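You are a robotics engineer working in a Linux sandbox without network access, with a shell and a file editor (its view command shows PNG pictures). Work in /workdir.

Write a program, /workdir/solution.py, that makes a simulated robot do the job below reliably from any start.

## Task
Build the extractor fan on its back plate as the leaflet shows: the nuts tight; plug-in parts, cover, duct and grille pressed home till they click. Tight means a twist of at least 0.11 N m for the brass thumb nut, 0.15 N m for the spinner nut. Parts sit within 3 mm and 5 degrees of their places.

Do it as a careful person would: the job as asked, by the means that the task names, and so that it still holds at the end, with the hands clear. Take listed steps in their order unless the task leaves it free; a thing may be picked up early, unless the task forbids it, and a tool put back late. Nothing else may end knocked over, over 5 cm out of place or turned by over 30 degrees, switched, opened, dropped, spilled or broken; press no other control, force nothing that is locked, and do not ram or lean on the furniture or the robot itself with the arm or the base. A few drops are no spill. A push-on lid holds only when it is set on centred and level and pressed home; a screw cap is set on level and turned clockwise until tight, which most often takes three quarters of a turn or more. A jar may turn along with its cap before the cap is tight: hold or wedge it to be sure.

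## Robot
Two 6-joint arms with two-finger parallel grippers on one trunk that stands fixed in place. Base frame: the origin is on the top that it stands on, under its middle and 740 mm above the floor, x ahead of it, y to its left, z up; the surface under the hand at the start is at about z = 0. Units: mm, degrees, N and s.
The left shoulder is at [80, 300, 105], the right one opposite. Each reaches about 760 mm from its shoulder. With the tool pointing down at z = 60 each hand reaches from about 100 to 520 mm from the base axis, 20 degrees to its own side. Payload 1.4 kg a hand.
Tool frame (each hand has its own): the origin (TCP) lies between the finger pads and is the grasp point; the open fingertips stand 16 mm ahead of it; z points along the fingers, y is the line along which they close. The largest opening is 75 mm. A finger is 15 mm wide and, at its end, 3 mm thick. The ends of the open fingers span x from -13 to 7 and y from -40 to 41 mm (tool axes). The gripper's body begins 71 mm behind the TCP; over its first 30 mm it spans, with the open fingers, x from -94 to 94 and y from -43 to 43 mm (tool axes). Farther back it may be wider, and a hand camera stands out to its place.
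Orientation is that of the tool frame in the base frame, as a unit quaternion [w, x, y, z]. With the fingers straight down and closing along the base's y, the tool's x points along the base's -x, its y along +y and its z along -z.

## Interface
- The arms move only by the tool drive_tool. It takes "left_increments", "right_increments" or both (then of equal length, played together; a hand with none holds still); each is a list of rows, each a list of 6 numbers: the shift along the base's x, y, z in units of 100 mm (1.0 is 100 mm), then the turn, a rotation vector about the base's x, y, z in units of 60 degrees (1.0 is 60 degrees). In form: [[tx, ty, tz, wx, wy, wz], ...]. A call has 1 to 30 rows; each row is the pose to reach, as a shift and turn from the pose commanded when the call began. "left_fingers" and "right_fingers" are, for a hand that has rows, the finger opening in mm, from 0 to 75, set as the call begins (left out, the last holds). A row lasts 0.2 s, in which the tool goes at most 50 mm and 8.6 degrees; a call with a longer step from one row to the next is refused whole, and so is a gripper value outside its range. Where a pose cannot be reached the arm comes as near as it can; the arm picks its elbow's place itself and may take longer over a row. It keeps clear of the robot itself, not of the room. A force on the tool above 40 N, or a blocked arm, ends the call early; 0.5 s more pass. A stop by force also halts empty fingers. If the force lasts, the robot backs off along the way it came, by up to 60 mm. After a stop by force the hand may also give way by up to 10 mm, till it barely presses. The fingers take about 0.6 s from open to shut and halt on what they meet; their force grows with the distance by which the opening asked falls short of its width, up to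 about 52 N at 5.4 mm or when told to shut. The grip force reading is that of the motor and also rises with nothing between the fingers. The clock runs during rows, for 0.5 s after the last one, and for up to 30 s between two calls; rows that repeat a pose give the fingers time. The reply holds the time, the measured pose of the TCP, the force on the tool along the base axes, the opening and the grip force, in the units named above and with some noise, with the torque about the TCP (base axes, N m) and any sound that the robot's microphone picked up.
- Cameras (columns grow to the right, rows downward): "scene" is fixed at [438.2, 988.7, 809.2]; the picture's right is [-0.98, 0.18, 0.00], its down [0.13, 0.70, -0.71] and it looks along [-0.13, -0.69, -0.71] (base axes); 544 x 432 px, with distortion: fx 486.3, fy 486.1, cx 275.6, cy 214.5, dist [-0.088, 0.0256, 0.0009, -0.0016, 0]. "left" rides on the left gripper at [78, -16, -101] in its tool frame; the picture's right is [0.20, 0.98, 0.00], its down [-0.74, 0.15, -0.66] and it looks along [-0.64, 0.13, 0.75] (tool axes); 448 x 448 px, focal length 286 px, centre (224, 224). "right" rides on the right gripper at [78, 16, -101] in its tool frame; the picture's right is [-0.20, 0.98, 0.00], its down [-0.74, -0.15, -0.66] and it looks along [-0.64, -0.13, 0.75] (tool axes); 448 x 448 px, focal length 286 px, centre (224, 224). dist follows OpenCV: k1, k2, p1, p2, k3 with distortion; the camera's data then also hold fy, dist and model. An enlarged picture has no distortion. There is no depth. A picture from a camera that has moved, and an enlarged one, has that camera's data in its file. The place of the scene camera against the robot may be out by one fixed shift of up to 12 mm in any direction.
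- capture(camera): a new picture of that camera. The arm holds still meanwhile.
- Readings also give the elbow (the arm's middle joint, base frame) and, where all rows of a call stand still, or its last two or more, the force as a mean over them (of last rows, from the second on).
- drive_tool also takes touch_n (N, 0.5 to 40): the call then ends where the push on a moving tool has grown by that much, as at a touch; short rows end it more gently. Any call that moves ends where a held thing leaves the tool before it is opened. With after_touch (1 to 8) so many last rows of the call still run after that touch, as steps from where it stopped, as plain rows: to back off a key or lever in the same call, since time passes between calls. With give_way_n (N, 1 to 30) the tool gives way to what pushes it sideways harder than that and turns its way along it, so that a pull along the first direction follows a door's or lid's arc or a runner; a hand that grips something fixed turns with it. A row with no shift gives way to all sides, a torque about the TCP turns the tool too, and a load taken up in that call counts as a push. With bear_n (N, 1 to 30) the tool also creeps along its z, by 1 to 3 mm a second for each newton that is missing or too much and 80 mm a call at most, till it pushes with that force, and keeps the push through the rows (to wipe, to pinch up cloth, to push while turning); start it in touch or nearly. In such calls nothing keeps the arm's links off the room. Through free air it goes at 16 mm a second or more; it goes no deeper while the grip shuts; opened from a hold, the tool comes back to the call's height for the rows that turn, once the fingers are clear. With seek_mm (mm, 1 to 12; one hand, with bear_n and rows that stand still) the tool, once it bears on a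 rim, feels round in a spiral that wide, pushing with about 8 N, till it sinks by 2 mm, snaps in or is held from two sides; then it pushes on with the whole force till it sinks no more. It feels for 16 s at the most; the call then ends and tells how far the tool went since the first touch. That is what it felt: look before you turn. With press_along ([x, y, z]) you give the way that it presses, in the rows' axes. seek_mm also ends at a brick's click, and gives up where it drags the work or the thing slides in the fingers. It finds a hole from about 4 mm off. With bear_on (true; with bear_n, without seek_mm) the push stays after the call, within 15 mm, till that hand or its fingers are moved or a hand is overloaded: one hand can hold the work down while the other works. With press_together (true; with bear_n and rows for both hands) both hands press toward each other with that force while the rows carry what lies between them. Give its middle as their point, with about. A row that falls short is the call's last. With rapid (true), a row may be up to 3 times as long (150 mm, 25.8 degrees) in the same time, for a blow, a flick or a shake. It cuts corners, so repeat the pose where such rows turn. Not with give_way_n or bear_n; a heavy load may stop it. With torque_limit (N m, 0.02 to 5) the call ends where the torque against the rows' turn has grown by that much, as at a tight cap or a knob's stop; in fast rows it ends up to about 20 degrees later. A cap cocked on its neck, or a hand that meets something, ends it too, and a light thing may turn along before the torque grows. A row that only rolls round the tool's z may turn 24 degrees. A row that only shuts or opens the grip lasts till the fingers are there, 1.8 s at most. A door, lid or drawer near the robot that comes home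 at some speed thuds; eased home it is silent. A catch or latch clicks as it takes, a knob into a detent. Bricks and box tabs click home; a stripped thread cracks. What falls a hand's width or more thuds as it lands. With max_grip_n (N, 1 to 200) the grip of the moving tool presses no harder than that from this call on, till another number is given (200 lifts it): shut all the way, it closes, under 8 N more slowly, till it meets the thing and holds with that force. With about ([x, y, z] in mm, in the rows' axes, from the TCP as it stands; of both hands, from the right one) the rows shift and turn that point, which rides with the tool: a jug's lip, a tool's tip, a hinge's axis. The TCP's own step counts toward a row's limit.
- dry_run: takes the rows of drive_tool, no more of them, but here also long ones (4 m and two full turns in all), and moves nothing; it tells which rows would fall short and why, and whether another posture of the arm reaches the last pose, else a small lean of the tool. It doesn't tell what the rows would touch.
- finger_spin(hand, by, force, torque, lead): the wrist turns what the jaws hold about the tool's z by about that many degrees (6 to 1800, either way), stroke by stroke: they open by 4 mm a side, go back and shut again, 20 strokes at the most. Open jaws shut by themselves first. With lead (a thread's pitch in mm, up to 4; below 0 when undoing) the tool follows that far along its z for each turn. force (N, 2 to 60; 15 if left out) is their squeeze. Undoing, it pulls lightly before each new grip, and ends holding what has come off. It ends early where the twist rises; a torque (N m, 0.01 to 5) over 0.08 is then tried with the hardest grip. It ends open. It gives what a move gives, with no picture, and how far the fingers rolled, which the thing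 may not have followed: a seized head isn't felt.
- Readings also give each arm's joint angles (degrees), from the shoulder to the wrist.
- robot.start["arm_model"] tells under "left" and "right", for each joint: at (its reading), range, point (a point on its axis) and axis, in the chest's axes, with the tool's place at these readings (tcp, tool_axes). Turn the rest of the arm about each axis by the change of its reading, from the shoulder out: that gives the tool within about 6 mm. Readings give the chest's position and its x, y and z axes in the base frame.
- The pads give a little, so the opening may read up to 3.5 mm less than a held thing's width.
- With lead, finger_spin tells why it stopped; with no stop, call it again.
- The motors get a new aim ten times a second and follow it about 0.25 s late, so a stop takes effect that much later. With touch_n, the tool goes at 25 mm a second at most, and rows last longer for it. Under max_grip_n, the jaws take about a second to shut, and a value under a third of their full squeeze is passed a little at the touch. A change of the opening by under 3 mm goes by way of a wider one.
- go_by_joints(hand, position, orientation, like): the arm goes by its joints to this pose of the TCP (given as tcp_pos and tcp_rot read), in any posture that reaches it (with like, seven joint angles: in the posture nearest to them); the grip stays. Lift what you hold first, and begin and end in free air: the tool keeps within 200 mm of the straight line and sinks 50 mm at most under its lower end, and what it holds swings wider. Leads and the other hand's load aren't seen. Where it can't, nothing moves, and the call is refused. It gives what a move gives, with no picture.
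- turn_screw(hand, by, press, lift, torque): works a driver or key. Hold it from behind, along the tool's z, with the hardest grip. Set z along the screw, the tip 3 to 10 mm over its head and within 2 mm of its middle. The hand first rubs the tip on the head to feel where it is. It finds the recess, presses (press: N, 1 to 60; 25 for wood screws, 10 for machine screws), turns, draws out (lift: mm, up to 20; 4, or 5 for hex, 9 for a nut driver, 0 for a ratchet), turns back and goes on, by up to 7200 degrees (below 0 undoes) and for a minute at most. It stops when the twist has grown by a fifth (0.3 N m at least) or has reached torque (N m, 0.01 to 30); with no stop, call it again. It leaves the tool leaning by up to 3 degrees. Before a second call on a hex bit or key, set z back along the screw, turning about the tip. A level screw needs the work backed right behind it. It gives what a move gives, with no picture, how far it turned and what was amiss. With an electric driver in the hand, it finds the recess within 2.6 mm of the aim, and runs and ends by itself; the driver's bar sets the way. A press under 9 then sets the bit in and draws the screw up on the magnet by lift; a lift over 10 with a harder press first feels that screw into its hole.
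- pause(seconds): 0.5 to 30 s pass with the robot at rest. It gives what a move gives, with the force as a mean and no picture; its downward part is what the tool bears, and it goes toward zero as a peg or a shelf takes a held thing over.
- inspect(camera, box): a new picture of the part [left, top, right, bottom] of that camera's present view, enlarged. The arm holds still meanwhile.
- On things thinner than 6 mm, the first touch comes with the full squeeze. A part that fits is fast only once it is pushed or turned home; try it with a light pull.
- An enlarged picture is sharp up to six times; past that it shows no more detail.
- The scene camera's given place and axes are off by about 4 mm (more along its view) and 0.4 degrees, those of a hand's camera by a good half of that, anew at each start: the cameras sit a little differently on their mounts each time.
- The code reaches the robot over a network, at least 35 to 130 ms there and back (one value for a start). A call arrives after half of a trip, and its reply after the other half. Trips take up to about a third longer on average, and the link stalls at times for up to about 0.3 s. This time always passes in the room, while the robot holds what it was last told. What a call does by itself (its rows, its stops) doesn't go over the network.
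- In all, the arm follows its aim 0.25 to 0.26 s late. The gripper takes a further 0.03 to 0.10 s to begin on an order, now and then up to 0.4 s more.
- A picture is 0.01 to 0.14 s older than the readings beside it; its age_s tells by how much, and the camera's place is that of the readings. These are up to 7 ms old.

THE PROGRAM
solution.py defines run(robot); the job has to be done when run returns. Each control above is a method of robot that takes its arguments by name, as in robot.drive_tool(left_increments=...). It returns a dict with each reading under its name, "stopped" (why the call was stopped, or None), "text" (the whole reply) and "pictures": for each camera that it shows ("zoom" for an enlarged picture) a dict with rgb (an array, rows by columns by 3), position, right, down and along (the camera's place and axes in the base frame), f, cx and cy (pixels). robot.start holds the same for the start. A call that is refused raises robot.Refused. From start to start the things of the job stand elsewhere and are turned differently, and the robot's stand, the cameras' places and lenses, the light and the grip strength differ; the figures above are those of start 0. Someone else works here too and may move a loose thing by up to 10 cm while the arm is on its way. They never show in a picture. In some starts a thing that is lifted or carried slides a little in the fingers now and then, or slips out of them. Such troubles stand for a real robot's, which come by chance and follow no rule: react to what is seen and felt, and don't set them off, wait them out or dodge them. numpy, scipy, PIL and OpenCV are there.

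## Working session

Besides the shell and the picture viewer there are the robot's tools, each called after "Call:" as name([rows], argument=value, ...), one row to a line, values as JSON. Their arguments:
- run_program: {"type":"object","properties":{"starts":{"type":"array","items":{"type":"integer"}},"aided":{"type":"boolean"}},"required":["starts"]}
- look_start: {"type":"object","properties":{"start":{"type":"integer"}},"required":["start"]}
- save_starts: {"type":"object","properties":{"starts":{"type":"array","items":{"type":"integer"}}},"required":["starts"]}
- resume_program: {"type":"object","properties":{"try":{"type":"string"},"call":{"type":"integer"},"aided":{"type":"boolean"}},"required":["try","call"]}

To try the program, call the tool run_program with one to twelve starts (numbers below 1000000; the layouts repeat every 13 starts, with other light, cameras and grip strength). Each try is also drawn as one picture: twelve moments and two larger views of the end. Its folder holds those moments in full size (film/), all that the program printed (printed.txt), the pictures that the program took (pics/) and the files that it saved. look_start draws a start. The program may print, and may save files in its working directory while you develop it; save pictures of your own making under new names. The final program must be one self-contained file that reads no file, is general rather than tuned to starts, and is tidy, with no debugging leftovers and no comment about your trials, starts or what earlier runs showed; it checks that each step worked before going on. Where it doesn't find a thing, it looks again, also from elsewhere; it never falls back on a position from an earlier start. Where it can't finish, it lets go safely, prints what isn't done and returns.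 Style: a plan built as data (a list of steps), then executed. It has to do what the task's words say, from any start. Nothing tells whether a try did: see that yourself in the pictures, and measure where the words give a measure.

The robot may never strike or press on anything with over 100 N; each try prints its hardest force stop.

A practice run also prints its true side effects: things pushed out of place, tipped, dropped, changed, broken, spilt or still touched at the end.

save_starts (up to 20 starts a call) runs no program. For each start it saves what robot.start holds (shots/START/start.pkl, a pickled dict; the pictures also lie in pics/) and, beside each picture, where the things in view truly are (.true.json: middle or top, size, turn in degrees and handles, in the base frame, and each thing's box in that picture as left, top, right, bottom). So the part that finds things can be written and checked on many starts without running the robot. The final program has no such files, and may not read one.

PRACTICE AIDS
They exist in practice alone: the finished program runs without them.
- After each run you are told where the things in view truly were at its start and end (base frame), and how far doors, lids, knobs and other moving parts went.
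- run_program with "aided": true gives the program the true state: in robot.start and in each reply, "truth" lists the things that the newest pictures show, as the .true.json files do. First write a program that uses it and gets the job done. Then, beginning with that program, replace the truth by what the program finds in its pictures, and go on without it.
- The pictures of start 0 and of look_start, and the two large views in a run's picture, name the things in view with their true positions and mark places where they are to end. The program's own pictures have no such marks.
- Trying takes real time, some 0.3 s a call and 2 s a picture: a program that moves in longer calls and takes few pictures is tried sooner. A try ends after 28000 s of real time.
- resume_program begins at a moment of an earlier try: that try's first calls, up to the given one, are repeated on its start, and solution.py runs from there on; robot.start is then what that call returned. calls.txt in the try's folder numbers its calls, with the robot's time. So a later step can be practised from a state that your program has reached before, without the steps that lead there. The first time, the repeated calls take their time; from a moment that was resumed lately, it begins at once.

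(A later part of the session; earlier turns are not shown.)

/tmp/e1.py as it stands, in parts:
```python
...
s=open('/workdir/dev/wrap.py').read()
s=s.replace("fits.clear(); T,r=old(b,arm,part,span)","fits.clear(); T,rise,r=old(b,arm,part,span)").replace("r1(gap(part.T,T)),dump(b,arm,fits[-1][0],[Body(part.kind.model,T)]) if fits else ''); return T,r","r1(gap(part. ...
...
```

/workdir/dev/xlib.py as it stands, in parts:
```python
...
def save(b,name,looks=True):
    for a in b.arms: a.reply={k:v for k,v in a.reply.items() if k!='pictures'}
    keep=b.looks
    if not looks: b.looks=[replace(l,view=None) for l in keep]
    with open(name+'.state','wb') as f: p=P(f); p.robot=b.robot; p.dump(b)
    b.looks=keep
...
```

Call:
run_program(starts=[90,91,92,93,94,95,96,97,98,99,100,101])

```text
start 90: the program ran to its end; ended at 1708 s after 930 calls; force stops 0; side effects: none; picture: runs/057_start90/film.png
truly, at the start (base frame, mm): motor grommet middle [386.0, 330.0, 5.0], turned -52.0 degrees; motor grommet middle [230.0, 200.0, 5.0], turned 165.0 degrees; motor grommet middle [140.0, -33.0, 5.0], turned 22.0 degrees; fan motor middle [230.0, 85.0, 39.0], turned -128.0 degrees; impeller middle [313.0, -66.0, 15.0], turned 36.0 degrees; brass thumb nut middle [175.0, 140.0, 11.0], turned 78.0 degrees; brass thumb nut middle [533.0, 99.0, 11.0], turned -141.0 degrees; brass thumb nut middle [510.0, 278.0, 11.0], turned 36.0 degrees; spinner nut middle [376.0, 432.0, 10.0], turned -110.0 degrees; motor capacitor middle [468.0, -7.0, 16.0], turned 174.0 degrees; timer module middle [97.0, -113.0, 15.0], turned -46.0 degrees; damp sensor middle [98.0, 27.0, 13.0], turned -119.0 degrees; wiring cover middle [173.0, -185.0, 21.0], turned -54.0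 degrees; fan duct middle [718.0, 274.0, 46.0], turned -150.0 degrees; fan grille middle [606.0, 440.0, 12.0], turned -18.0 degrees; fan leaflet middle [600.0, -76.0, 133.0], turned -134.0 degrees
truly, at the end (base frame, mm): fan motor middle [432.0, 161.0, 59.0], turned -136.0 degrees; impeller middle [424.0, 170.0, 71.0], turned -76.0 degrees; spinner nut middle [424.0, 169.0, 96.0], turned -175.0 degrees; wiring cover middle [356.0, 102.0, 39.0], turned -135.0 degrees; fan duct middle [424.0, 170.0, 64.0], turned 174.0 degrees; fan grille middle [424.0, 170.0, 116.0], turned -52.0 degrees; fan leaflet middle [600.0, -76.0, 133.0], turned -134.0 degrees
Fitted: grommet
Fitted: grommet
Fitted: grommet
Fitted: motor
Fitted: thumb nut
Fitted: thumb nut
Fitted: thumb nut
Fitted: damp sensor
Fitted: timer
Fitted: capacitor
Trying again: the cover is not where it was.
Fitted: cover
Fitted: impeller
Fitted: spinner nut
Fitted: duct
Fitted: grille

start 91: the program ran to its end; ended at 1865 s after 1048 calls; force stops 0; side effects: none; picture: runs/057_start91/film.png
truly, at the start (base frame, mm): motor grommet middle [252.0, 352.0, 5.0], turned 73.0 degrees; motor grommet middle [400.0, 339.0, 5.0], turned 39.0 degrees; motor grommet middle [610.0, 436.0, 5.0], turned 153.0 degrees; fan motor middle [245.0, 52.0, 39.0], turned 40.0 degrees; impeller middle [316.0, -96.0, 15.0], turned -38.0 degrees; brass thumb nut middle [526.0, 67.0, 11.0], turned 112.0 degrees; brass thumb nut middle [150.0, 112.0, 11.0], turned 102.0 degrees; brass thumb nut middle [346.0, 296.0, 11.0], turned 115.0 degrees; spinner nut middle [192.0, -131.0, 10.0], turned 129.0 degrees; motor capacitor middle [82.0, 89.0, 16.0], turned 66.0 degrees; timer module middle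 [209.0, 194.0, 15.0], turned -62.0 degrees; wiring cover middle [306.0, -297.0, 21.0], turned -86.0 degrees; fan duct middle [641.0, 231.0, 46.0], turned -76.0 degrees; fan grille middle [456.0, 463.0, 12.0], turned -57.0 degrees; fan leaflet middle [657.0, -66.0, 133.0], turned -135.0 degrees
truly, at the end (base frame, mm): fan motor middle [414.0, 168.0, 59.0], turned 105.0 degrees; impeller middle [424.0, 171.0, 71.0], turned -14.0 degrees; brass thumb nut middle [382.0, 158.0, 42.0], turned -2.0 degrees; brass thumb nut middle [436.0, 212.0, 42.0], turned 114.0 degrees; spinner nut middle [425.0, 170.0, 96.0], turned 169.0 degrees; wiring cover middle [356.0, 102.0, 39.0], turned 45.0 degrees; fan duct middle [424.0, 170.0, 64.0], turned -113.0 degrees; fan grille middle [424.0, 170.0, 116.0], turned -97.0 degrees
Fitted: grommet
Fitted: grommet
Fitted: grommet
Fitted: motor
Fitted: thumb nut
Fitted: thumb nut
Fitted: thumb nut
Fitted: damp sensor
Fitted: timer
Fitted: capacitor
Fitted: cover
Fitted: impeller
Fitted: spinner nut
Fitted: duct
Fitted: grille

start 92: the program ran to its end; ended at 2011 s after 1148 calls; force stops 0; side effects: none; picture: runs/057_start92/film.png
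truly, at the start (base frame, mm): motor grommet middle [504.0, 351.0, 5.0], turned -62.0 degrees; motor grommet middle [194.0, 237.0, 5.0], turned -144.0 degrees; fan motor middle [295.0, 32.0, 39.0], turned 56.0 degrees; impeller middle [449.0, 61.0, 15.0], turned -153.0 degrees; brass thumb nut middle [140.0, 279.0, 11.0], turned 92.0 degrees; brass thumb nut middle [373.0, 493.0, 11.0], turned 84.0 degrees; brass thumb nut middle [388.0, 434.0, 11.0], turned -151.0 degrees; spinner nut middle [160.0, 39.0, 10.0], turned -143.0 degrees; motor capacitor middle [485.0, -124.0, 16.0], turned 84.0 degrees; timer module middle [346.0, 135.0, 15.0], turned -75.0 degrees; damp sensor middle [158.0, -53.0, 13.0], turned 153.0 degrees; wiring cover middle [651.0, -29.0, 21.0], turned 16.0 degrees; fan duct middle [460.0, 530.0, 46.0], turned -90.0 degrees; fan grille middle [178.0, 555.0, 12.0], turned 131.0 degrees; fan leaflet middle [718.0, 271.0, 133.0], turned -92.0 degrees
truly, at the end (base frame, mm): fan motor middle [375.0, 330.0, 59.0], turned 30.0 degrees; impeller middle [380.0, 320.0, 71.0], turned 103.0 degrees; brass thumb nut middle [358.0, 358.0, 42.0], turned 111.0 degrees; spinner nut middle [381.0, 320.0, 96.0], turned -104.0 degrees; wiring cover middle [380.0, 224.0, 39.0], turned 90.0 degrees; fan duct middle [380.0, 320.0, 64.0], turned -93.0 degrees; fan grille middle [380.0, 320.0, 116.0], turned 67.0 degrees
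Fitted: grommet
Fitted: grommet
Fitted: grommet
Fitted: motor
Fitted: thumb nut
Fitted: thumb nut
Fitted: thumb nut
Fitted: damp sensor
Fitted: timer
Fitted: capacitor
Trying again: the fingers have no good hold on the cover.
Fitted: cover
Fitted: impeller
Fitted: spinner nut
Fitted: duct
Fitted: grille

start 93: the program ran to its end; ended at 1785 s after 967 calls; force stops 0; side effects: none; picture: runs/057_start93/film.png
truly, at the start (base frame, mm): motor grommet middle [535.0, 90.0, 5.0], turned 42.0 degrees; motor grommet middle [684.0, 339.0, 5.0], turned -63.0 degrees; motor grommet middle [256.0, 236.0, 5.0], turned 84.0 degrees; fan motor middle [132.0, 204.0, 39.0], turned -45.0 degrees; impeller middle [301.0, -105.0, 15.0], turned -54.0 degrees; brass thumb nut middle [268.0, 6.0, 11.0], turned 104.0 degrees; brass thumb nut middle [462.0, 256.0, 11.0], turned -103.0 degrees; brass thumb nut middle [235.0, -15.0, 11.0], turned 99.0 degrees; spinner nut middle [252.0, 176.0, 10.0], turned 94.0 degrees; motor capacitor middle [76.0, 16.0, 16.0], turned -148.0 degrees; timer module middle [131.0, -64.0, 15.0], turned -139.0 degrees; damp sensor middle [159.0, -118.0, 13.0], turned -116.0 degrees; wiring cover middle [273.0, -254.0, 21.0], turned 24.0 degrees; fan duct middle [602.0, 219.0, 46.0], turned -132.0 degrees; fan grille middle [327.0, 446.0, 12.0], turned -84.0 degrees; fan leaflet middle [597.0, -116.0, 133.0], turned -131.0 degrees
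truly, at the end (base frame, mm): fan motor middle [392.0, 145.0, 59.0], turned -16.0 degrees; impeller middle [389.0, 135.0, 71.0], turned -16.0 degrees; brass thumb nut middle [346.0, 123.0, 42.0], turned -118.0 degrees; brass thumb nut middle [400.0, 177.0, 42.0], turned 115.0 degrees; spinner nut middle [389.0, 135.0, 96.0], turned 82.0 degrees; wiring cover middle [321.0, 66.0, 39.0], turned -135.0 degrees; fan duct middle [389.0, 134.0, 64.0], turned -165.0 degrees; fan grille middle [389.0, 134.0, 116.0], turned -146.0 degrees; fan leaflet middle [597.0, -116.0, 133.0], turned -131.0 degrees
Trying again: the grommet is not where it was.
Fitted: grommet
Fitted: grommet
Fitted: grommet
Trying again: the motor has swung between the fingers.
Fitted: motor
Fitted: thumb nut
Fitted: thumb nut
Fitted: thumb nut
Fitted: damp sensor
Fitted: timer
Trying again: the fingers do not get to the capacitor.
Fitted: capacitor
Fitted: cover
Fitted: impeller
Fitted: spinner nut
Fitted: duct
Fitted: grille

start 94: the program ran to its end; ended at 1996 s after 1064 calls; force stops 0; side effects: none; picture: runs/057_start94/film.png
truly, at the start (base frame, mm): motor grommet middle [234.0, 251.0, 5.0], turned 10.0 degrees; motor grommet middle [102.0, 124.0, 5.0], turned -98.0 degrees; motor grommet middle [332.0, 276.0, 5.0], turned 122.0 degrees; fan motor middle [206.0, 86.0, 39.0], turned -119.0 degrees; impeller middle [204.0, -340.0, 15.0], turned 154.0 degrees; brass thumb nut middle [314.0, 237.0, 11.0], turned -44.0 degrees; brass thumb nut middle [487.0, 191.0, 11.0], turned 138.0 degrees; brass thumb nut middle [590.0, -5.0, 11.0], turned 2.0 degrees; spinner nut middle [499.0, -54.0, 10.0], turned -75.0 degrees; motor capacitor middle [13.0, -109.0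, 16.0], turned 167.0 degrees; damp sensor middle [123.0, -81.0, 13.0], turned 7.0 degrees; wiring cover middle [312.0, -72.0, 21.0], turned 69.0 degrees; fan duct middle [639.0, 209.0, 46.0], turned -50.0 degrees; fan grille middle [510.0, 377.0, 12.0], turned 91.0 degrees; fan leaflet middle [587.0, -204.0, 133.0], turned -131.0 degrees
truly, at the end (base frame, mm): fan motor middle [428.0, 110.0, 59.0], turned -16.0 degrees; impeller middle [424.0, 100.0, 71.0], turned -14.0 degrees; brass thumb nut middle [436.0, 141.0, 42.0], turned 68.0 degrees; spinner nut middle [425.0, 99.0, 96.0], turned -3.0 degrees; wiring cover middle [356.0, 31.0, 39.0], turned 45.0 degrees; fan duct middle [424.0, 99.0, 64.0], turned -80.0 degrees; fan grille middle [424.0, 99.0, 116.0], turned 46.0 degrees; fan leaflet middle [587.0, -204.0, 133.0], turned -131.0 degrees
Fitted: grommet
Fitted: grommet
Fitted: grommet
Fitted: motor
Fitted: thumb nut
Fitted: thumb nut
Fitted: thumb nut
Fitted: damp sensor
Fitted: timer
Trying again: the capacitor has slipped in the fingers, or out of them.
Fitted: capacitor
Fitted: cover
Fitted: impeller
Fitted: spinner nut
Fitted: duct
Fitted: grille

start 95: the program ran to its end; ended at 1833 s after 1036 calls; force stops 0; side effects: none; picture: runs/057_start95/film.png
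truly, at the start (base frame, mm): motor grommet middle [271.0, 340.0, 5.0], turned 106.0 degrees; motor grommet middle [439.0, 341.0, 5.0], turned 10.0 degrees; motor grommet middle [379.0, 416.0, 5.0], turned 18.0 degrees; fan motor middle [120.0, -8.0, 39.0], turned 154.0 degrees; impeller middle [459.0, -1.0, 15.0], turned 180.0 degrees; brass thumb nut middle [278.0, -38.0, 11.0], turned 77.0 degrees; brass thumb nut middle [280.0, -176.0, 11.0], turned 101.0 degrees; brass thumb nut middle [101.0, 134.0, 11.0], turned -10.0 degrees; spinner nut middle [345.0, -160.0, 10.0], turned 105.0 degrees; motor capacitor middle [280.0, 68.0, 16.0], turned 81.0 degrees; timer module middle [517.0, 86.0, 15.0], turned -21.0 degrees; damp sensor middle [633.0, -142.0, 13.0], turned -95.0 degrees; wiring cover middle [452.0, -134.0, 21.0], turned -93.0 degrees; fan duct middle [488.0, 490.0, 46.0], turned -9.0 degrees; fan grille middle [219.0, 571.0, 12.0], turned 62.0 degrees; fan leaflet middle [711.0, 186.0, 133.0], turned -89.0 degrees
truly, at the end (base frame, mm): fan motor middle [392.0, 221.0, 59.0], turned -90.0 degrees; impeller middle [380.0, 220.0, 71.0], turned -152.0 degrees; brass thumb nut middle [358.0, 182.0, 42.0], turned 159.0 degrees; brass thumb nut middle [358.0, 258.0, 42.0], turned -37.0 degrees; spinner nut middle [380.0, 221.0, 96.0], turned -166.0 degrees; wiring cover middle [380.0, 124.0, 39.0], turned 90.0 degrees; fan duct middle [380.0, 220.0, 64.0], turned -5.0 degrees; fan grille middle [380.0, 220.0, 116.0], turned -13.0 degrees
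Fitted: grommet
Fitted: grommet
Fitted: grommet
Fitted: motor
Fitted: thumb nut
Fitted: thumb nut
Fitted: thumb nut
Trying again: the damp sensor needs another grip.
Fitted: damp sensor
Fitted: timer
Fitted: capacitor
Fitted: cover
Fitted: impeller
Fitted: spinner nut
Fitted: duct
Fitted: grille

start 96: the program ran to its end; ended at 1987 s after 1151 calls; force stops 0; side effects: none; picture: runs/057_start96/film.png
truly, at the start (base frame, mm): motor grommet middle [189.0, 42.0, 5.0], turned 41.0 degrees; motor grommet middle [207.0, 285.0, 5.0], turned 48.0 degrees; motor grommet middle [240.0, 136.0, 5.0], turned -29.0 degrees; fan motor middle [310.0, -127.0, 39.0], turned 47.0 degrees; impeller middle [468.0, -141.0, 15.0], turned -76.0 degrees; brass thumb nut middle [122.0, -52.0, 11.0], turned 3.0 degrees; brass thumb nut middle [536.0, 159.0, 11.0], turned -56.0 degrees; brass thumb nut middle [177.0, -49.0, 11.0], turned -22.0 degrees; spinner nut middle [104.0, 73.0, 10.0], turned 154.0 degrees; timer module middle [253.0, -6.0, 15.0], turned 46.0 degrees; damp sensor middle [479.0, -294.0, 13.0], turned -10.0 degrees; wiring cover middle [653.0, -79.0, 21.0], turned 99.0 degrees; fan duct middle [467.0, 339.0, 46.0], turned 44.0 degrees; fan grille middle [258.0, 439.0, 12.0], turned 7.0 degrees; fan leaflet middle [714.0, 187.0, 133.0], turned -88.0 degrees
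truly, at the end (base frame, mm): impeller middle [379.0, 121.0, 71.0], turned -92.0 degrees; brass thumb nut middle [424.0, 120.0, 42.0], turned 30.0 degrees; brass thumb nut middle [358.0, 158.0, 42.0], turned -110.0 degrees; brass thumb nut middle [358.0, 82.0, 42.0], turned 5.0 degrees; spinner nut middle [380.0, 121.0, 96.0], turned 179.0 degrees; wiring cover middle [380.0, 24.0, 39.0], turned -90.0 degrees; fan duct middle [380.0, 120.0, 64.0], turned 18.0 degrees; fan grille middle [380.0, 120.0, 116.0], turned -57.0 degrees
Fitted: grommet
Fitted: grommet
Fitted: grommet
Fitted: motor
Fitted: thumb nut
Fitted: thumb nut
Fitted: thumb nut
Fitted: damp sensor
Fitted: timer
Fitted: capacitor
Trying again: the fingers do not get to the cover.
Fitted: cover
Fitted: impeller
Trying again: the spinner nut is not where it was.
Fitted: spinner nut
Fitted: duct
Fitted: grille

start 97: the program ran to its end; ended at 2215 s after 1298 calls; force stops 0; side effects: none; picture: runs/057_start97/film.png
truly, at the start (base frame, mm): motor grommet middle [278.0, 73.0, 5.0], turned -43.0 degrees; motor grommet middle [458.0, 551.0, 5.0], turned 62.0 degrees; motor grommet middle [321.0, 37.0, 5.0], turned -57.0 degrees; fan motor middle [374.0, -87.0, 39.0], turned 68.0 degrees; brass thumb nut middle [244.0, 250.0, 11.0], turned 15.0 degrees; brass thumb nut middle [222.0, 107.0, 11.0], turned -133.0 degrees; brass thumb nut middle [540.0, 296.0, 11.0], turned 124.0 degrees; spinner nut middle [229.0, 188.0, 10.0], turned 5.0 degrees; motor capacitor middle [267.0, -203.0, 16.0], turned 115.0 degrees; timer module middle [504.0, 171.0, 15.0], turned -81.0 degrees; damp sensor middle [233.0, -16.0, 13.0], turned 116.0 degrees; wiring cover middle [534.0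, -175.0, 21.0], turned 17.0 degrees; fan duct middle [501.0, 422.0, 46.0], turned -130.0 degrees; fan grille middle [303.0, 425.0, 12.0], turned 76.0 degrees
truly, at the end (base frame, mm): fan motor middle [375.0, 230.0, 59.0], turned 30.0 degrees; impeller middle [380.0, 221.0, 71.0], turned 28.0 degrees; brass thumb nut middle [358.0, 258.0, 42.0], turned -151.0 degrees; brass thumb nut middle [358.0, 182.0, 42.0], turned 52.0 degrees; spinner nut middle [381.0, 220.0, 96.0], turned -10.0 degrees; wiring cover middle [380.0, 124.0, 39.0], turned 90.0 degrees; fan duct middle [380.0, 220.0, 64.0], turned -124.0 degrees; fan grille middle [380.0, 220.0, 116.0], turned 42.0 degrees
Fitted: grommet
Fitted: grommet
Fitted: grommet
Fitted: motor
Fitted: thumb nut
Trying again: the thumb nut has slipped in the fingers, or out of them.
Fitted: thumb nut
Fitted: thumb nut
Fitted: damp sensor
Fitted: timer
Fitted: capacitor
Trying again: the cover has slipped in the fingers, or out of them.
Fitted: cover
Fitted: impeller
Fitted: spinner nut
Fitted: duct
Fitted: grille

start 98: the program ran to its end; ended at 1885 s after 1034 calls; force stops 0; side effects: none; picture: runs/057_start98/film.png
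truly, at the start (base frame, mm): motor grommet middle [391.0, 259.0, 5.0], turned 9.0 degrees; motor grommet middle [259.0, 128.0, 5.0], turned 92.0 degrees; motor grommet middle [251.0, 230.0, 5.0], turned -171.0 degrees; fan motor middle [499.0, -43.0, 39.0], turned 46.0 degrees; impeller middle [346.0, -138.0, 15.0], turned 52.0 degrees; brass thumb nut middle [305.0, 258.0, 11.0], turned 157.0 degrees; brass thumb nut middle [189.0, 132.0, 11.0], turned 165.0 degrees; spinner nut middle [217.0, 2.0, 10.0], turned 110.0 degrees; motor capacitor middle [149.0, -117.0, 16.0], turned -101.0 degrees; timer module middle [16.0, -136.0, 15.0], turned 108.0 degrees; damp sensor middle [312.0, -309.0, 13.0], turned 175.0 degrees; wiring cover middle [240.0, -68.0, 21.0], turned 133.0 degrees; fan duct middle [665.0, 217.0, 46.0], turned 163.0 degrees; fan grille middle [545.0, 432.0, 12.0], turned 158.0 degrees; fan leaflet middle [628.0, -166.0, 133.0], turned -139.0 degrees
truly, at the end (base frame, mm): fan motor middle [414.0, 96.0, 59.0], turned 104.0 degrees; impeller middle [424.0, 99.0, 71.0], turned 110.0 degrees; brass thumb nut middle [436.0, 141.0, 42.0], turned 113.0 degrees; spinner nut middle [425.0, 99.0, 96.0], turned 134.0 degrees; wiring cover middle [356.0, 31.0, 39.0], turned -135.0 degrees; fan duct middle [424.0, 99.0, 64.0], turned 149.0 degrees; fan grille middle [424.0, 99.0, 116.0], turned 125.0 degrees; fan leaflet middle [628.0, -166.0, 133.0], turned -139.0 degrees
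Fitted: grommet
Fitted: grommet
Fitted: grommet
Fitted: motor
Fitted: thumb nut
Fitted: thumb nut
Fitted: thumb nut
Trying again: the damp sensor needs another grip.
Trying again: the damp sensor is not where it was.
Fitted: damp sensor
Fitted: timer
Fitted: capacitor
Fitted: cover
Fitted: impeller
Fitted: spinner nut
Trying again: the fingers have no good hold on the duct.
Fitted: duct
Fitted: grille

start 99: the program ran to its end; ended at 1761 s after 943 calls; force stops 0; side effects: none; picture: runs/057_start99/film.png
truly, at the start (base frame, mm): motor grommet middle [153.0, 194.0, 5.0], turned 126.0 degrees; motor grommet middle [213.0, 164.0, 5.0], turned 26.0 degrees; motor grommet middle [318.0, 400.0, 5.0], turned 150.0 degrees; fan motor middle [386.0, -148.0, 39.0], turned 1.0 degrees; impeller middle [366.0, -18.0, 15.0], turned -2.0 degrees; brass thumb nut middle [299.0, -148.0, 11.0], turned -28.0 degrees; brass thumb nut middle [548.0, 194.0, 11.0], turned 50.0 degrees; brass thumb nut middle [479.0, -62.0, 11.0], turned -153.0 degrees; spinner nut middle [249.0, 247.0, 10.0], turned 176.0 degrees; motor capacitor middle [243.0, -172.0, 16.0], turned -47.0 degrees; timer module middle [648.0, -128.0, 15.0], turned -117.0 degrees; damp sensor middle [527.0, 121.0, 13.0], turned 84.0 degrees; wiring cover middle [451.0, -288.0, 21.0], turned -69.0 degrees; fan duct middle [461.0, 449.0, 46.0], turned 15.0 degrees; fan grille middle [178.0, 479.0, 12.0], turned -81.0 degrees; fan leaflet middle [711.0, 171.0, 133.0], turned -92.0 degrees
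truly, at the end (base frame, mm): fan motor middle [374.0, 230.0, 59.0], turned 30.0 degrees; impeller middle [380.0, 220.0, 71.0], turned 148.0 degrees; brass thumb nut middle [358.0, 258.0, 42.0], turned -7.0 degrees; brass thumb nut middle [358.0, 182.0, 42.0], turned -84.0 degrees; spinner nut middle [380.0, 221.0, 96.0], turned 146.0 degrees; wiring cover middle [380.0, 124.0, 39.0], turned 90.0 degrees; fan duct middle [380.0, 220.0, 64.0], turned -7.0 degrees; fan grille middle [380.0, 220.0, 116.0], turned -158.0 degrees
Fitted: grommet
Fitted: grommet
Fitted: grommet
Fitted: motor
Fitted: thumb nut
Fitted: thumb nut
Fitted: thumb nut
Fitted: damp sensor
Fitted: timer
Fitted: capacitor
Fitted: cover
Fitted: impeller
Fitted: spinner nut
Fitted: duct
Fitted: grille

start 100: the program ran to its end; ended at 1686 s after 865 calls; force stops 0; side effects: none; picture: runs/057_start100/film.png
truly, at the start (base frame, mm): motor grommet middle [422.0, 301.0, 5.0], turned 180.0 degrees; motor grommet middle [533.0, 183.0, 5.0], turned 163.0 degrees; fan motor middle [347.0, 349.0, 39.0], turned 109.0 degrees; impeller middle [363.0, -139.0, 15.0], turned 71.0 degrees; brass thumb nut middle [307.0, 178.0, 11.0], turned -27.0 degrees; brass thumb nut middle [397.0, 250.0, 11.0], turned 116.0 degrees; spinner nut middle [292.0, 231.0, 10.0], turned 161.0 degrees; motor capacitor middle [110.0, 120.0, 16.0], turned 104.0 degrees; timer module middle [290.0, -18.0, 15.0], turned -90.0 degrees; damp sensor middle [220.0, 163.0, 13.0], turned 15.0 degrees; wiring cover middle [140.0, -120.0, 21.0], turned -67.0 degrees; fan duct middle [712.0, 193.0, 46.0], turned -47.0 degrees; fan grille middle [492.0, 429.0, 12.0], turned -28.0 degrees; fan leaflet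 middle [620.0, -186.0, 133.0], turned -137.0 degrees
truly, at the end (base frame, mm): fan motor middle [427.0, 110.0, 59.0], turned -16.0 degrees; impeller middle [425.0, 99.0, 71.0], turned 132.0 degrees; brass thumb nut middle [436.0, 141.0, 42.0], turned -47.0 degrees; wiring cover middle [356.0, 31.0, 39.0], turned -135.0 degrees; fan duct middle [750.0, 187.0, 46.0], turned -58.0 degrees; fan grille middle [492.0, 429.0, 12.0], turned -28.0 degrees; fan leaflet middle [620.0, -186.0, 133.0], turned -137.0 degrees
Fitted: grommet
Fitted: grommet
Fitted: grommet
Fitted: motor
Fitted: thumb nut
Fitted: thumb nut
Fitted: thumb nut
Fitted: damp sensor
Fitted: timer
Fitted: capacitor
Fitted: cover
Fitted: impeller
Fitted: spinner nut
Trying again: the fingers have no good hold on the duct.
Trying again: no hand can grip the duct.
Trying again: no hand can grip the duct.
Trying again: no hand can grip the duct.
Trying again: no hand can grip the duct.
Trying again: no hand can grip the duct.
Trying again: no hand can grip the duct.
Trying again: no hand can grip the duct.
Trying again: no hand can grip the duct.
Trying again: no hand can grip the duct.
Trying again: no hand can grip the duct.
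Trying again: no hand can grip the duct.
Stopped: there have been too many mishaps. Not done: duct, grille.

start 101: the program ran to its end; ended at 1929 s after 1090 calls; force stops 0; side effects: none; picture: runs/057_start101/film.png
truly, at the start (base frame, mm): motor grommet middle [195.0, 209.0, 5.0], turned 104.0 degrees; motor grommet middle [644.0, 101.0, 5.0], turned 135.0 degrees; motor grommet middle [389.0, 253.0, 5.0], turned 117.0 degrees; impeller middle [462.0, -73.0, 15.0], turned -52.0 degrees; brass thumb nut middle [616.0, 53.0, 11.0], turned 9.0 degrees; brass thumb nut middle [512.0, 4.0, 11.0], turned -32.0 degrees; brass thumb nut middle [344.0, 275.0, 11.0], turned 140.0 degrees; spinner nut middle [327.0, 0.0, 10.0], turned -94.0 degrees; timer module middle [371.0, -121.0, 15.0], turned -123.0 degrees; damp sensor middle [297.0, -114.0, 13.0], turned 77.0 degrees; wiring cover middle [238.0, -232.0, 21.0], turned 73.0 degrees; fan duct middle [684.0, 253.0, 46.0], turned 136.0 degrees; fan grille middle [544.0, 370.0, 12.0], turned 108.0 degrees; fan leaflet middle [685.0, -112.0, 133.0], turned -138.0 degrees
truly, at the end (base frame, mm): fan motor middle [449.0, 132.0, 59.0], turned 105.0 degrees; impeller middle [460.0, 135.0, 71.0], turned -15.0 degrees; brass thumb nut middle [471.0, 177.0, 42.0], turned -45.0 degrees; spinner nut middle [460.0, 135.0, 96.0], turned -84.0 degrees; wiring cover middle [392.0, 66.0, 39.0], turned -135.0 degrees; fan duct middle [460.0, 134.0, 64.0], turned 68.0 degrees; fan grille middle [460.0, 134.0, 116.0], turned 77.0 degrees
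Fitted: grommet
Trying again: the grommet is not where it was.
Fitted: grommet
Fitted: grommet
Fitted: motor
Fitted: thumb nut
Fitted: thumb nut
Fitted: thumb nut
Fitted: damp sensor
Fitted: timer
Fitted: capacitor
Fitted: cover
Fitted: impeller
Fitted: spinner nut
Fitted: duct
Fitted: grille
```

```bash
cd /workdir; ls runs/057_start100 runs/057_start100/film; ls runs/057_start100/pics | wc -l; tail -60 runs/057_start100/calls.txt | cut -c1-260
```

```text
runs/057_start100:
calls.txt
film
film.png
pics
printed.txt
solution.py

runs/057_start100/film:
00_0s.png
01_47s.png
02_113s.png
03_176s.png
04_251s.png
05_397s.png
06_554s.png
07_858s.png
08_1018s.png
09_1189s.png
10_1472s.png
11_1686s.png
350
806 1580.6 s drive_tool
807 1581.3 s dry_run
808 1581.5 s dry_run
809 1586.5 s drive_tool
810 1586.6 s capture
811 1587.0 s dry_run
812 1592.0 s drive_tool
813 1592.8 s dry_run
814 1592.9 s dry_run
815 1597.7 s drive_tool
816 1597.8 s capture
817 1598.2 s inspect
818 1598.4 s dry_run
819 1603.2 s drive_tool
820 1604.0 s dry_run
821 1604.1 s dry_run
822 1607.6 s drive_tool
823 1607.7 s capture
824 1608.2 s dry_run
825 1611.7 s drive_tool
826 1612.3 s dry_run
827 1612.4 s dry_run
828 1616.1 s drive_tool
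829 1616.2 s capture
830 1616.5 s inspect
831 1616.8 s dry_run
832 1620.6 s drive_tool
833 1621.2 s dry_run
834 1621.4 s dry_run
835 1624.6 s drive_tool
836 1624.7 s capture
837 1625.1 s inspect
838 1625.3 s dry_run
839 1628.6 s drive_tool
840 1629.3 s dry_run
841 1629.4 s dry_run
842 1635.8 s drive_tool
843 1635.9 s capture
844 1636.3 s dry_run
845 1642.7 s drive_tool
846 1643.4 s dry_run
847 1643.5 s dry_run
848 1649.8 s drive_tool
849 1649.8 s capture
850 1650.3 s dry_run
851 1656.5 s drive_tool
852 1657.2 s dry_run
853 1657.3 s dry_run
854 1664.0 s drive_tool
855 1665.4 s drive_tool
856 1665.5 s capture
857 1665.9 s dry_run
858 1672.5 s drive_tool
859 1674.0 s drive_tool
860 1675.0 s dry_run
861 1675.2 s dry_run
862 1680.4 s drive_tool
863 1680.5 s capture
864 1680.9 s dry_run
865 1686.1 s drive_tool
```

View /workdir/runs/057_start100/film.png

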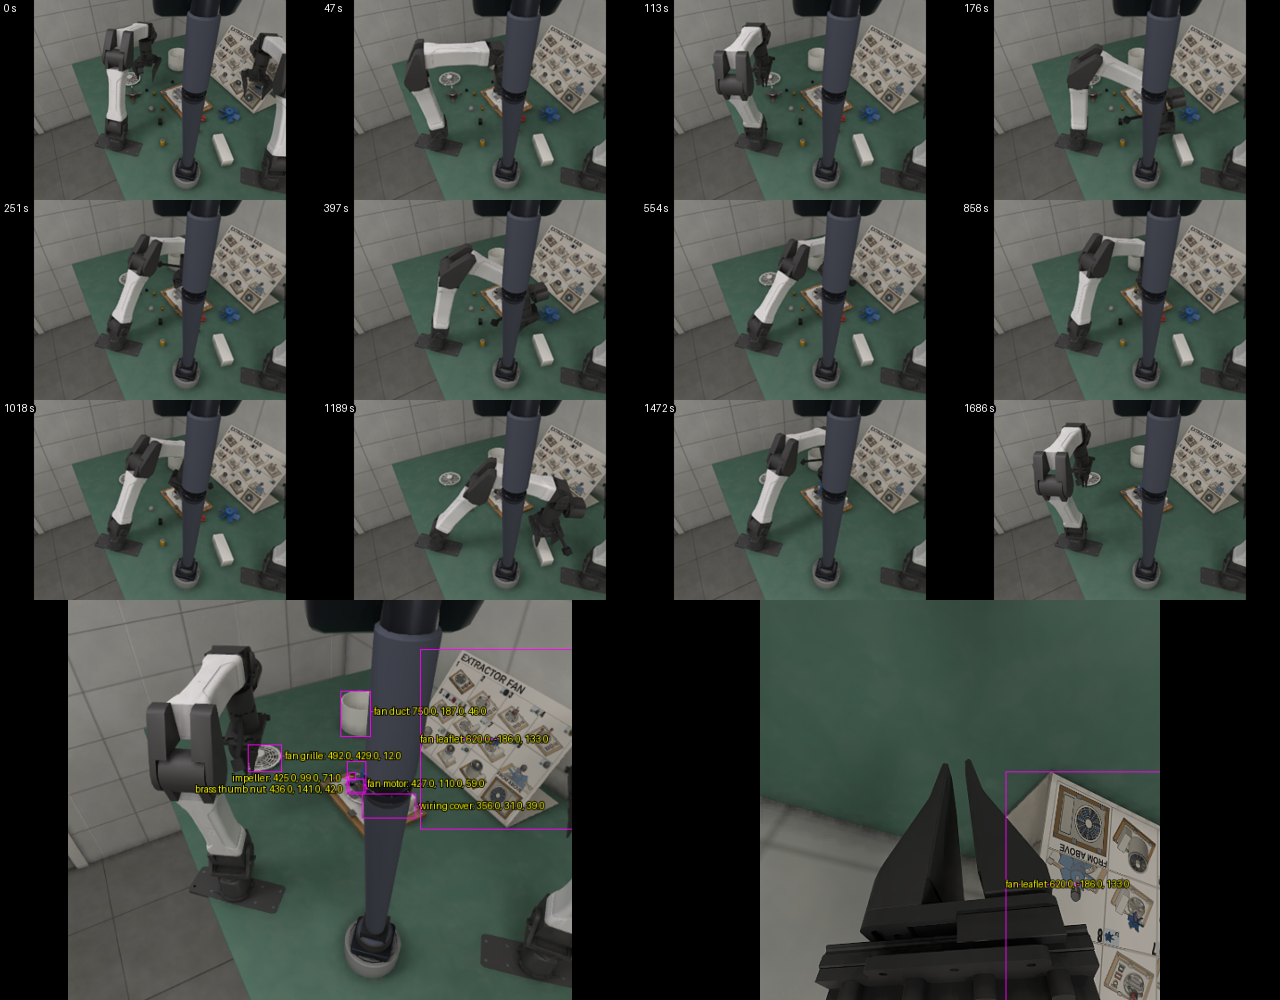

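```bash
cd /workdir; cat dev/strip.py; grep -n "" runs/057_start100/calls.txt | sed -n 735,806p | cut -d: -f2 | tr '\n' ';'; python dev/strip.py 057_start100 1455 1540
```

```text
import sys,glob,os
from PIL import Image,ImageDraw
d,t0,t1=glob.glob('/workdir/runs/'+sys.argv[1])[0],float(sys.argv[2]),float(sys.argv[3]); size=int(sys.argv[4]) if len(sys.argv)>4 else 260
T={int(l.split()[0]):float(l.split()[1]) for l in open(d+'/calls.txt') if l[0].isdigit()}
fs=sorted((int(os.path.basename(f).split('_')[0]),f) for f in glob.glob(d+'/pics/*.png'))
fs=[(n,f) for n,f in fs if t0<=T.get(n,-1)<=t1]; c=1560//size; fs=fs[:c*5]; print(len(fs))
S=Image.new('RGB',(c*size,-(-len(fs)//c)*size))
for k,(n,f) in enumerate(fs):
    im=Image.open(f).convert('RGB').resize((size,size)); ImageDraw.Draw(im).text((3,3),'%s %.0fs'%(os.path.basename(f)[:-4],T[n]),fill=(255,255,0)); S.paste(im,(k%c*size,k//c*size))
S.save('/tmp/s.png')
735 1346.1 s drive_tool;736 1347.9 s drive_tool;737 1352.5 s drive_tool;738 1357.8 s drive_tool;739 1364.5 s drive_tool;740 1369.8 s drive_tool;741 1376.4 s drive_tool;742 1381.7 s drive_tool;743 1388.4 s drive_tool;744 1393.7 s drive_tool;745 1400.3 s drive_tool;746 1405.6 s drive_tool;747 1412.3 s drive_tool;748 1417.5 s drive_tool;749 1424.2 s drive_tool;750 1429.5 s drive_tool;751 1436.2 s drive_tool;752 1441.7 s drive_tool;753 1448.3 s drive_tool;754 1453.6 s drive_tool;755 1460.3 s drive_tool;756 1465.6 s drive_tool;757 1472.2 s drive_tool;758 1477.5 s drive_tool;759 1484.2 s drive_tool;760 1489.5 s drive_tool;761 1496.2 s drive_tool;762 1501.4 s drive_tool;763 1508.1 s drive_tool;764 1513.4 s drive_tool;765 1517.0 s drive_tool;766 1520.4 s drive_tool;767 1522.6 s drive_tool;768 1524.8 s drive_tool;769 1526.7 s drive_tool;770 1528.1 s drive_tool;771 1529.7 s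 drive_tool;772 1530.9 s drive_tool;773 1533.1 s drive_tool;774 1533.2 s capture;775 1533.3 s inspect;776 1533.8 s dry_run;777 1537.2 s drive_tool;778 1537.4 s dry_run;779 1537.6 s dry_run;780 1541.6 s drive_tool;781 1541.7 s inspect;782 1541.9 s capture;783 1544.8 s drive_tool;784 1545.8 s drive_tool;785 1547.0 s drive_tool;786 1548.0 s drive_tool;787 1549.0 s drive_tool;788 1550.0 s drive_tool;789 1551.0 s drive_tool;790 1552.7 s drive_tool;791 1554.2 s drive_tool;792 1556.5 s drive_tool;793 1557.7 s drive_tool;794 1560.7 s drive_tool;795 1561.2 s dry_run;796 1561.3 s dry_run;797 1566.3 s drive_tool;798 1566.4 s capture;799 1566.8 s dry_run;800 1572.0 s drive_tool;801 1572.8 s dry_run;802 1572.9 s dry_run;803 1576.5 s drive_tool;804 1576.6 s capture;805 1577.0 s dry_run;806 1580.6 s drive_tool;8
```

View /tmp/s.png

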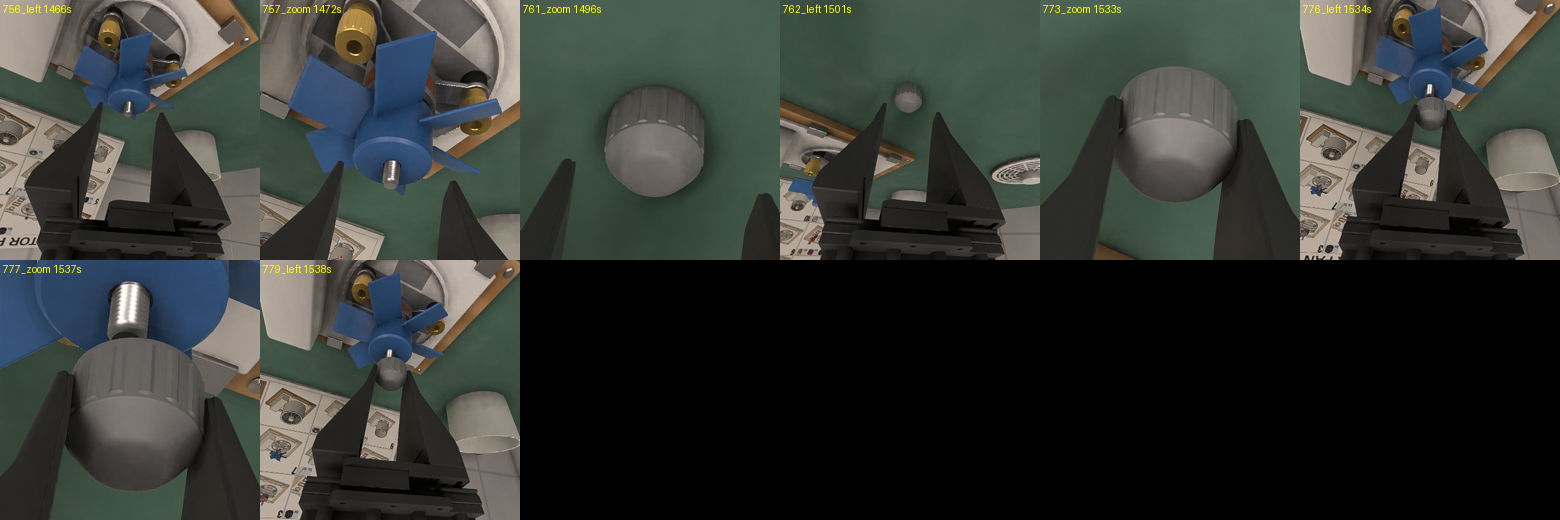

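```bash
cd /workdir; ls runs/057_start100/pics/*.png | sed 's/.*\///' | sort -n | tail -32 | tr '\n' ' '; cat > dev/pics.py <<'E'
import sys,glob,os
from PIL import Image,ImageDraw
d,t0,t1=glob.glob('/workdir/runs/'+sys.argv[1])[0],int(sys.argv[2]),int(sys.argv[3]); size=int(sys.argv[4]) if len(sys.argv)>4 else 260
fs=sorted((int(os.path.basename(f).split('_')[0]),f) for f in glob.glob(d+'/pics/*.png'))
fs=[(n,f) for n,f in fs if t0<=n<=t1]; c=1560//size; fs=fs[:c*5]; print(len(fs))
S=Image.new('RGB',(c*size,-(-len(fs)//c)*size))
for k,(n,f) in enumerate(fs):
    im=Image.open(f).convert('RGB').resize((size,size)); ImageDraw.Draw(im).text((3,3),os.path.basename(f)[:-4],fill=(255,255,0)); S.paste(im,(k%c*size,k//c*size))
S.save('/tmp/s.png')
E
python dev/pics.py 057_start100 825 865 390
```

```text
731_zoom.png 743_left.png 744_zoom.png 756_left.png 757_zoom.png 761_zoom.png 762_left.png 773_zoom.png 776_left.png 777_zoom.png 779_left.png 780_zoom.png 785_left.png 786_zoom.png 832_left.png 833_zoom.png 839_zoom.png 840_left.png 857_left.png 863_left.png 869_left.png 875_left.png 876_zoom.png 882_left.png 888_left.png 889_zoom.png 895_left.png 896_zoom.png 903_left.png 909_left.png 916_right.png 923_left.png 6
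```

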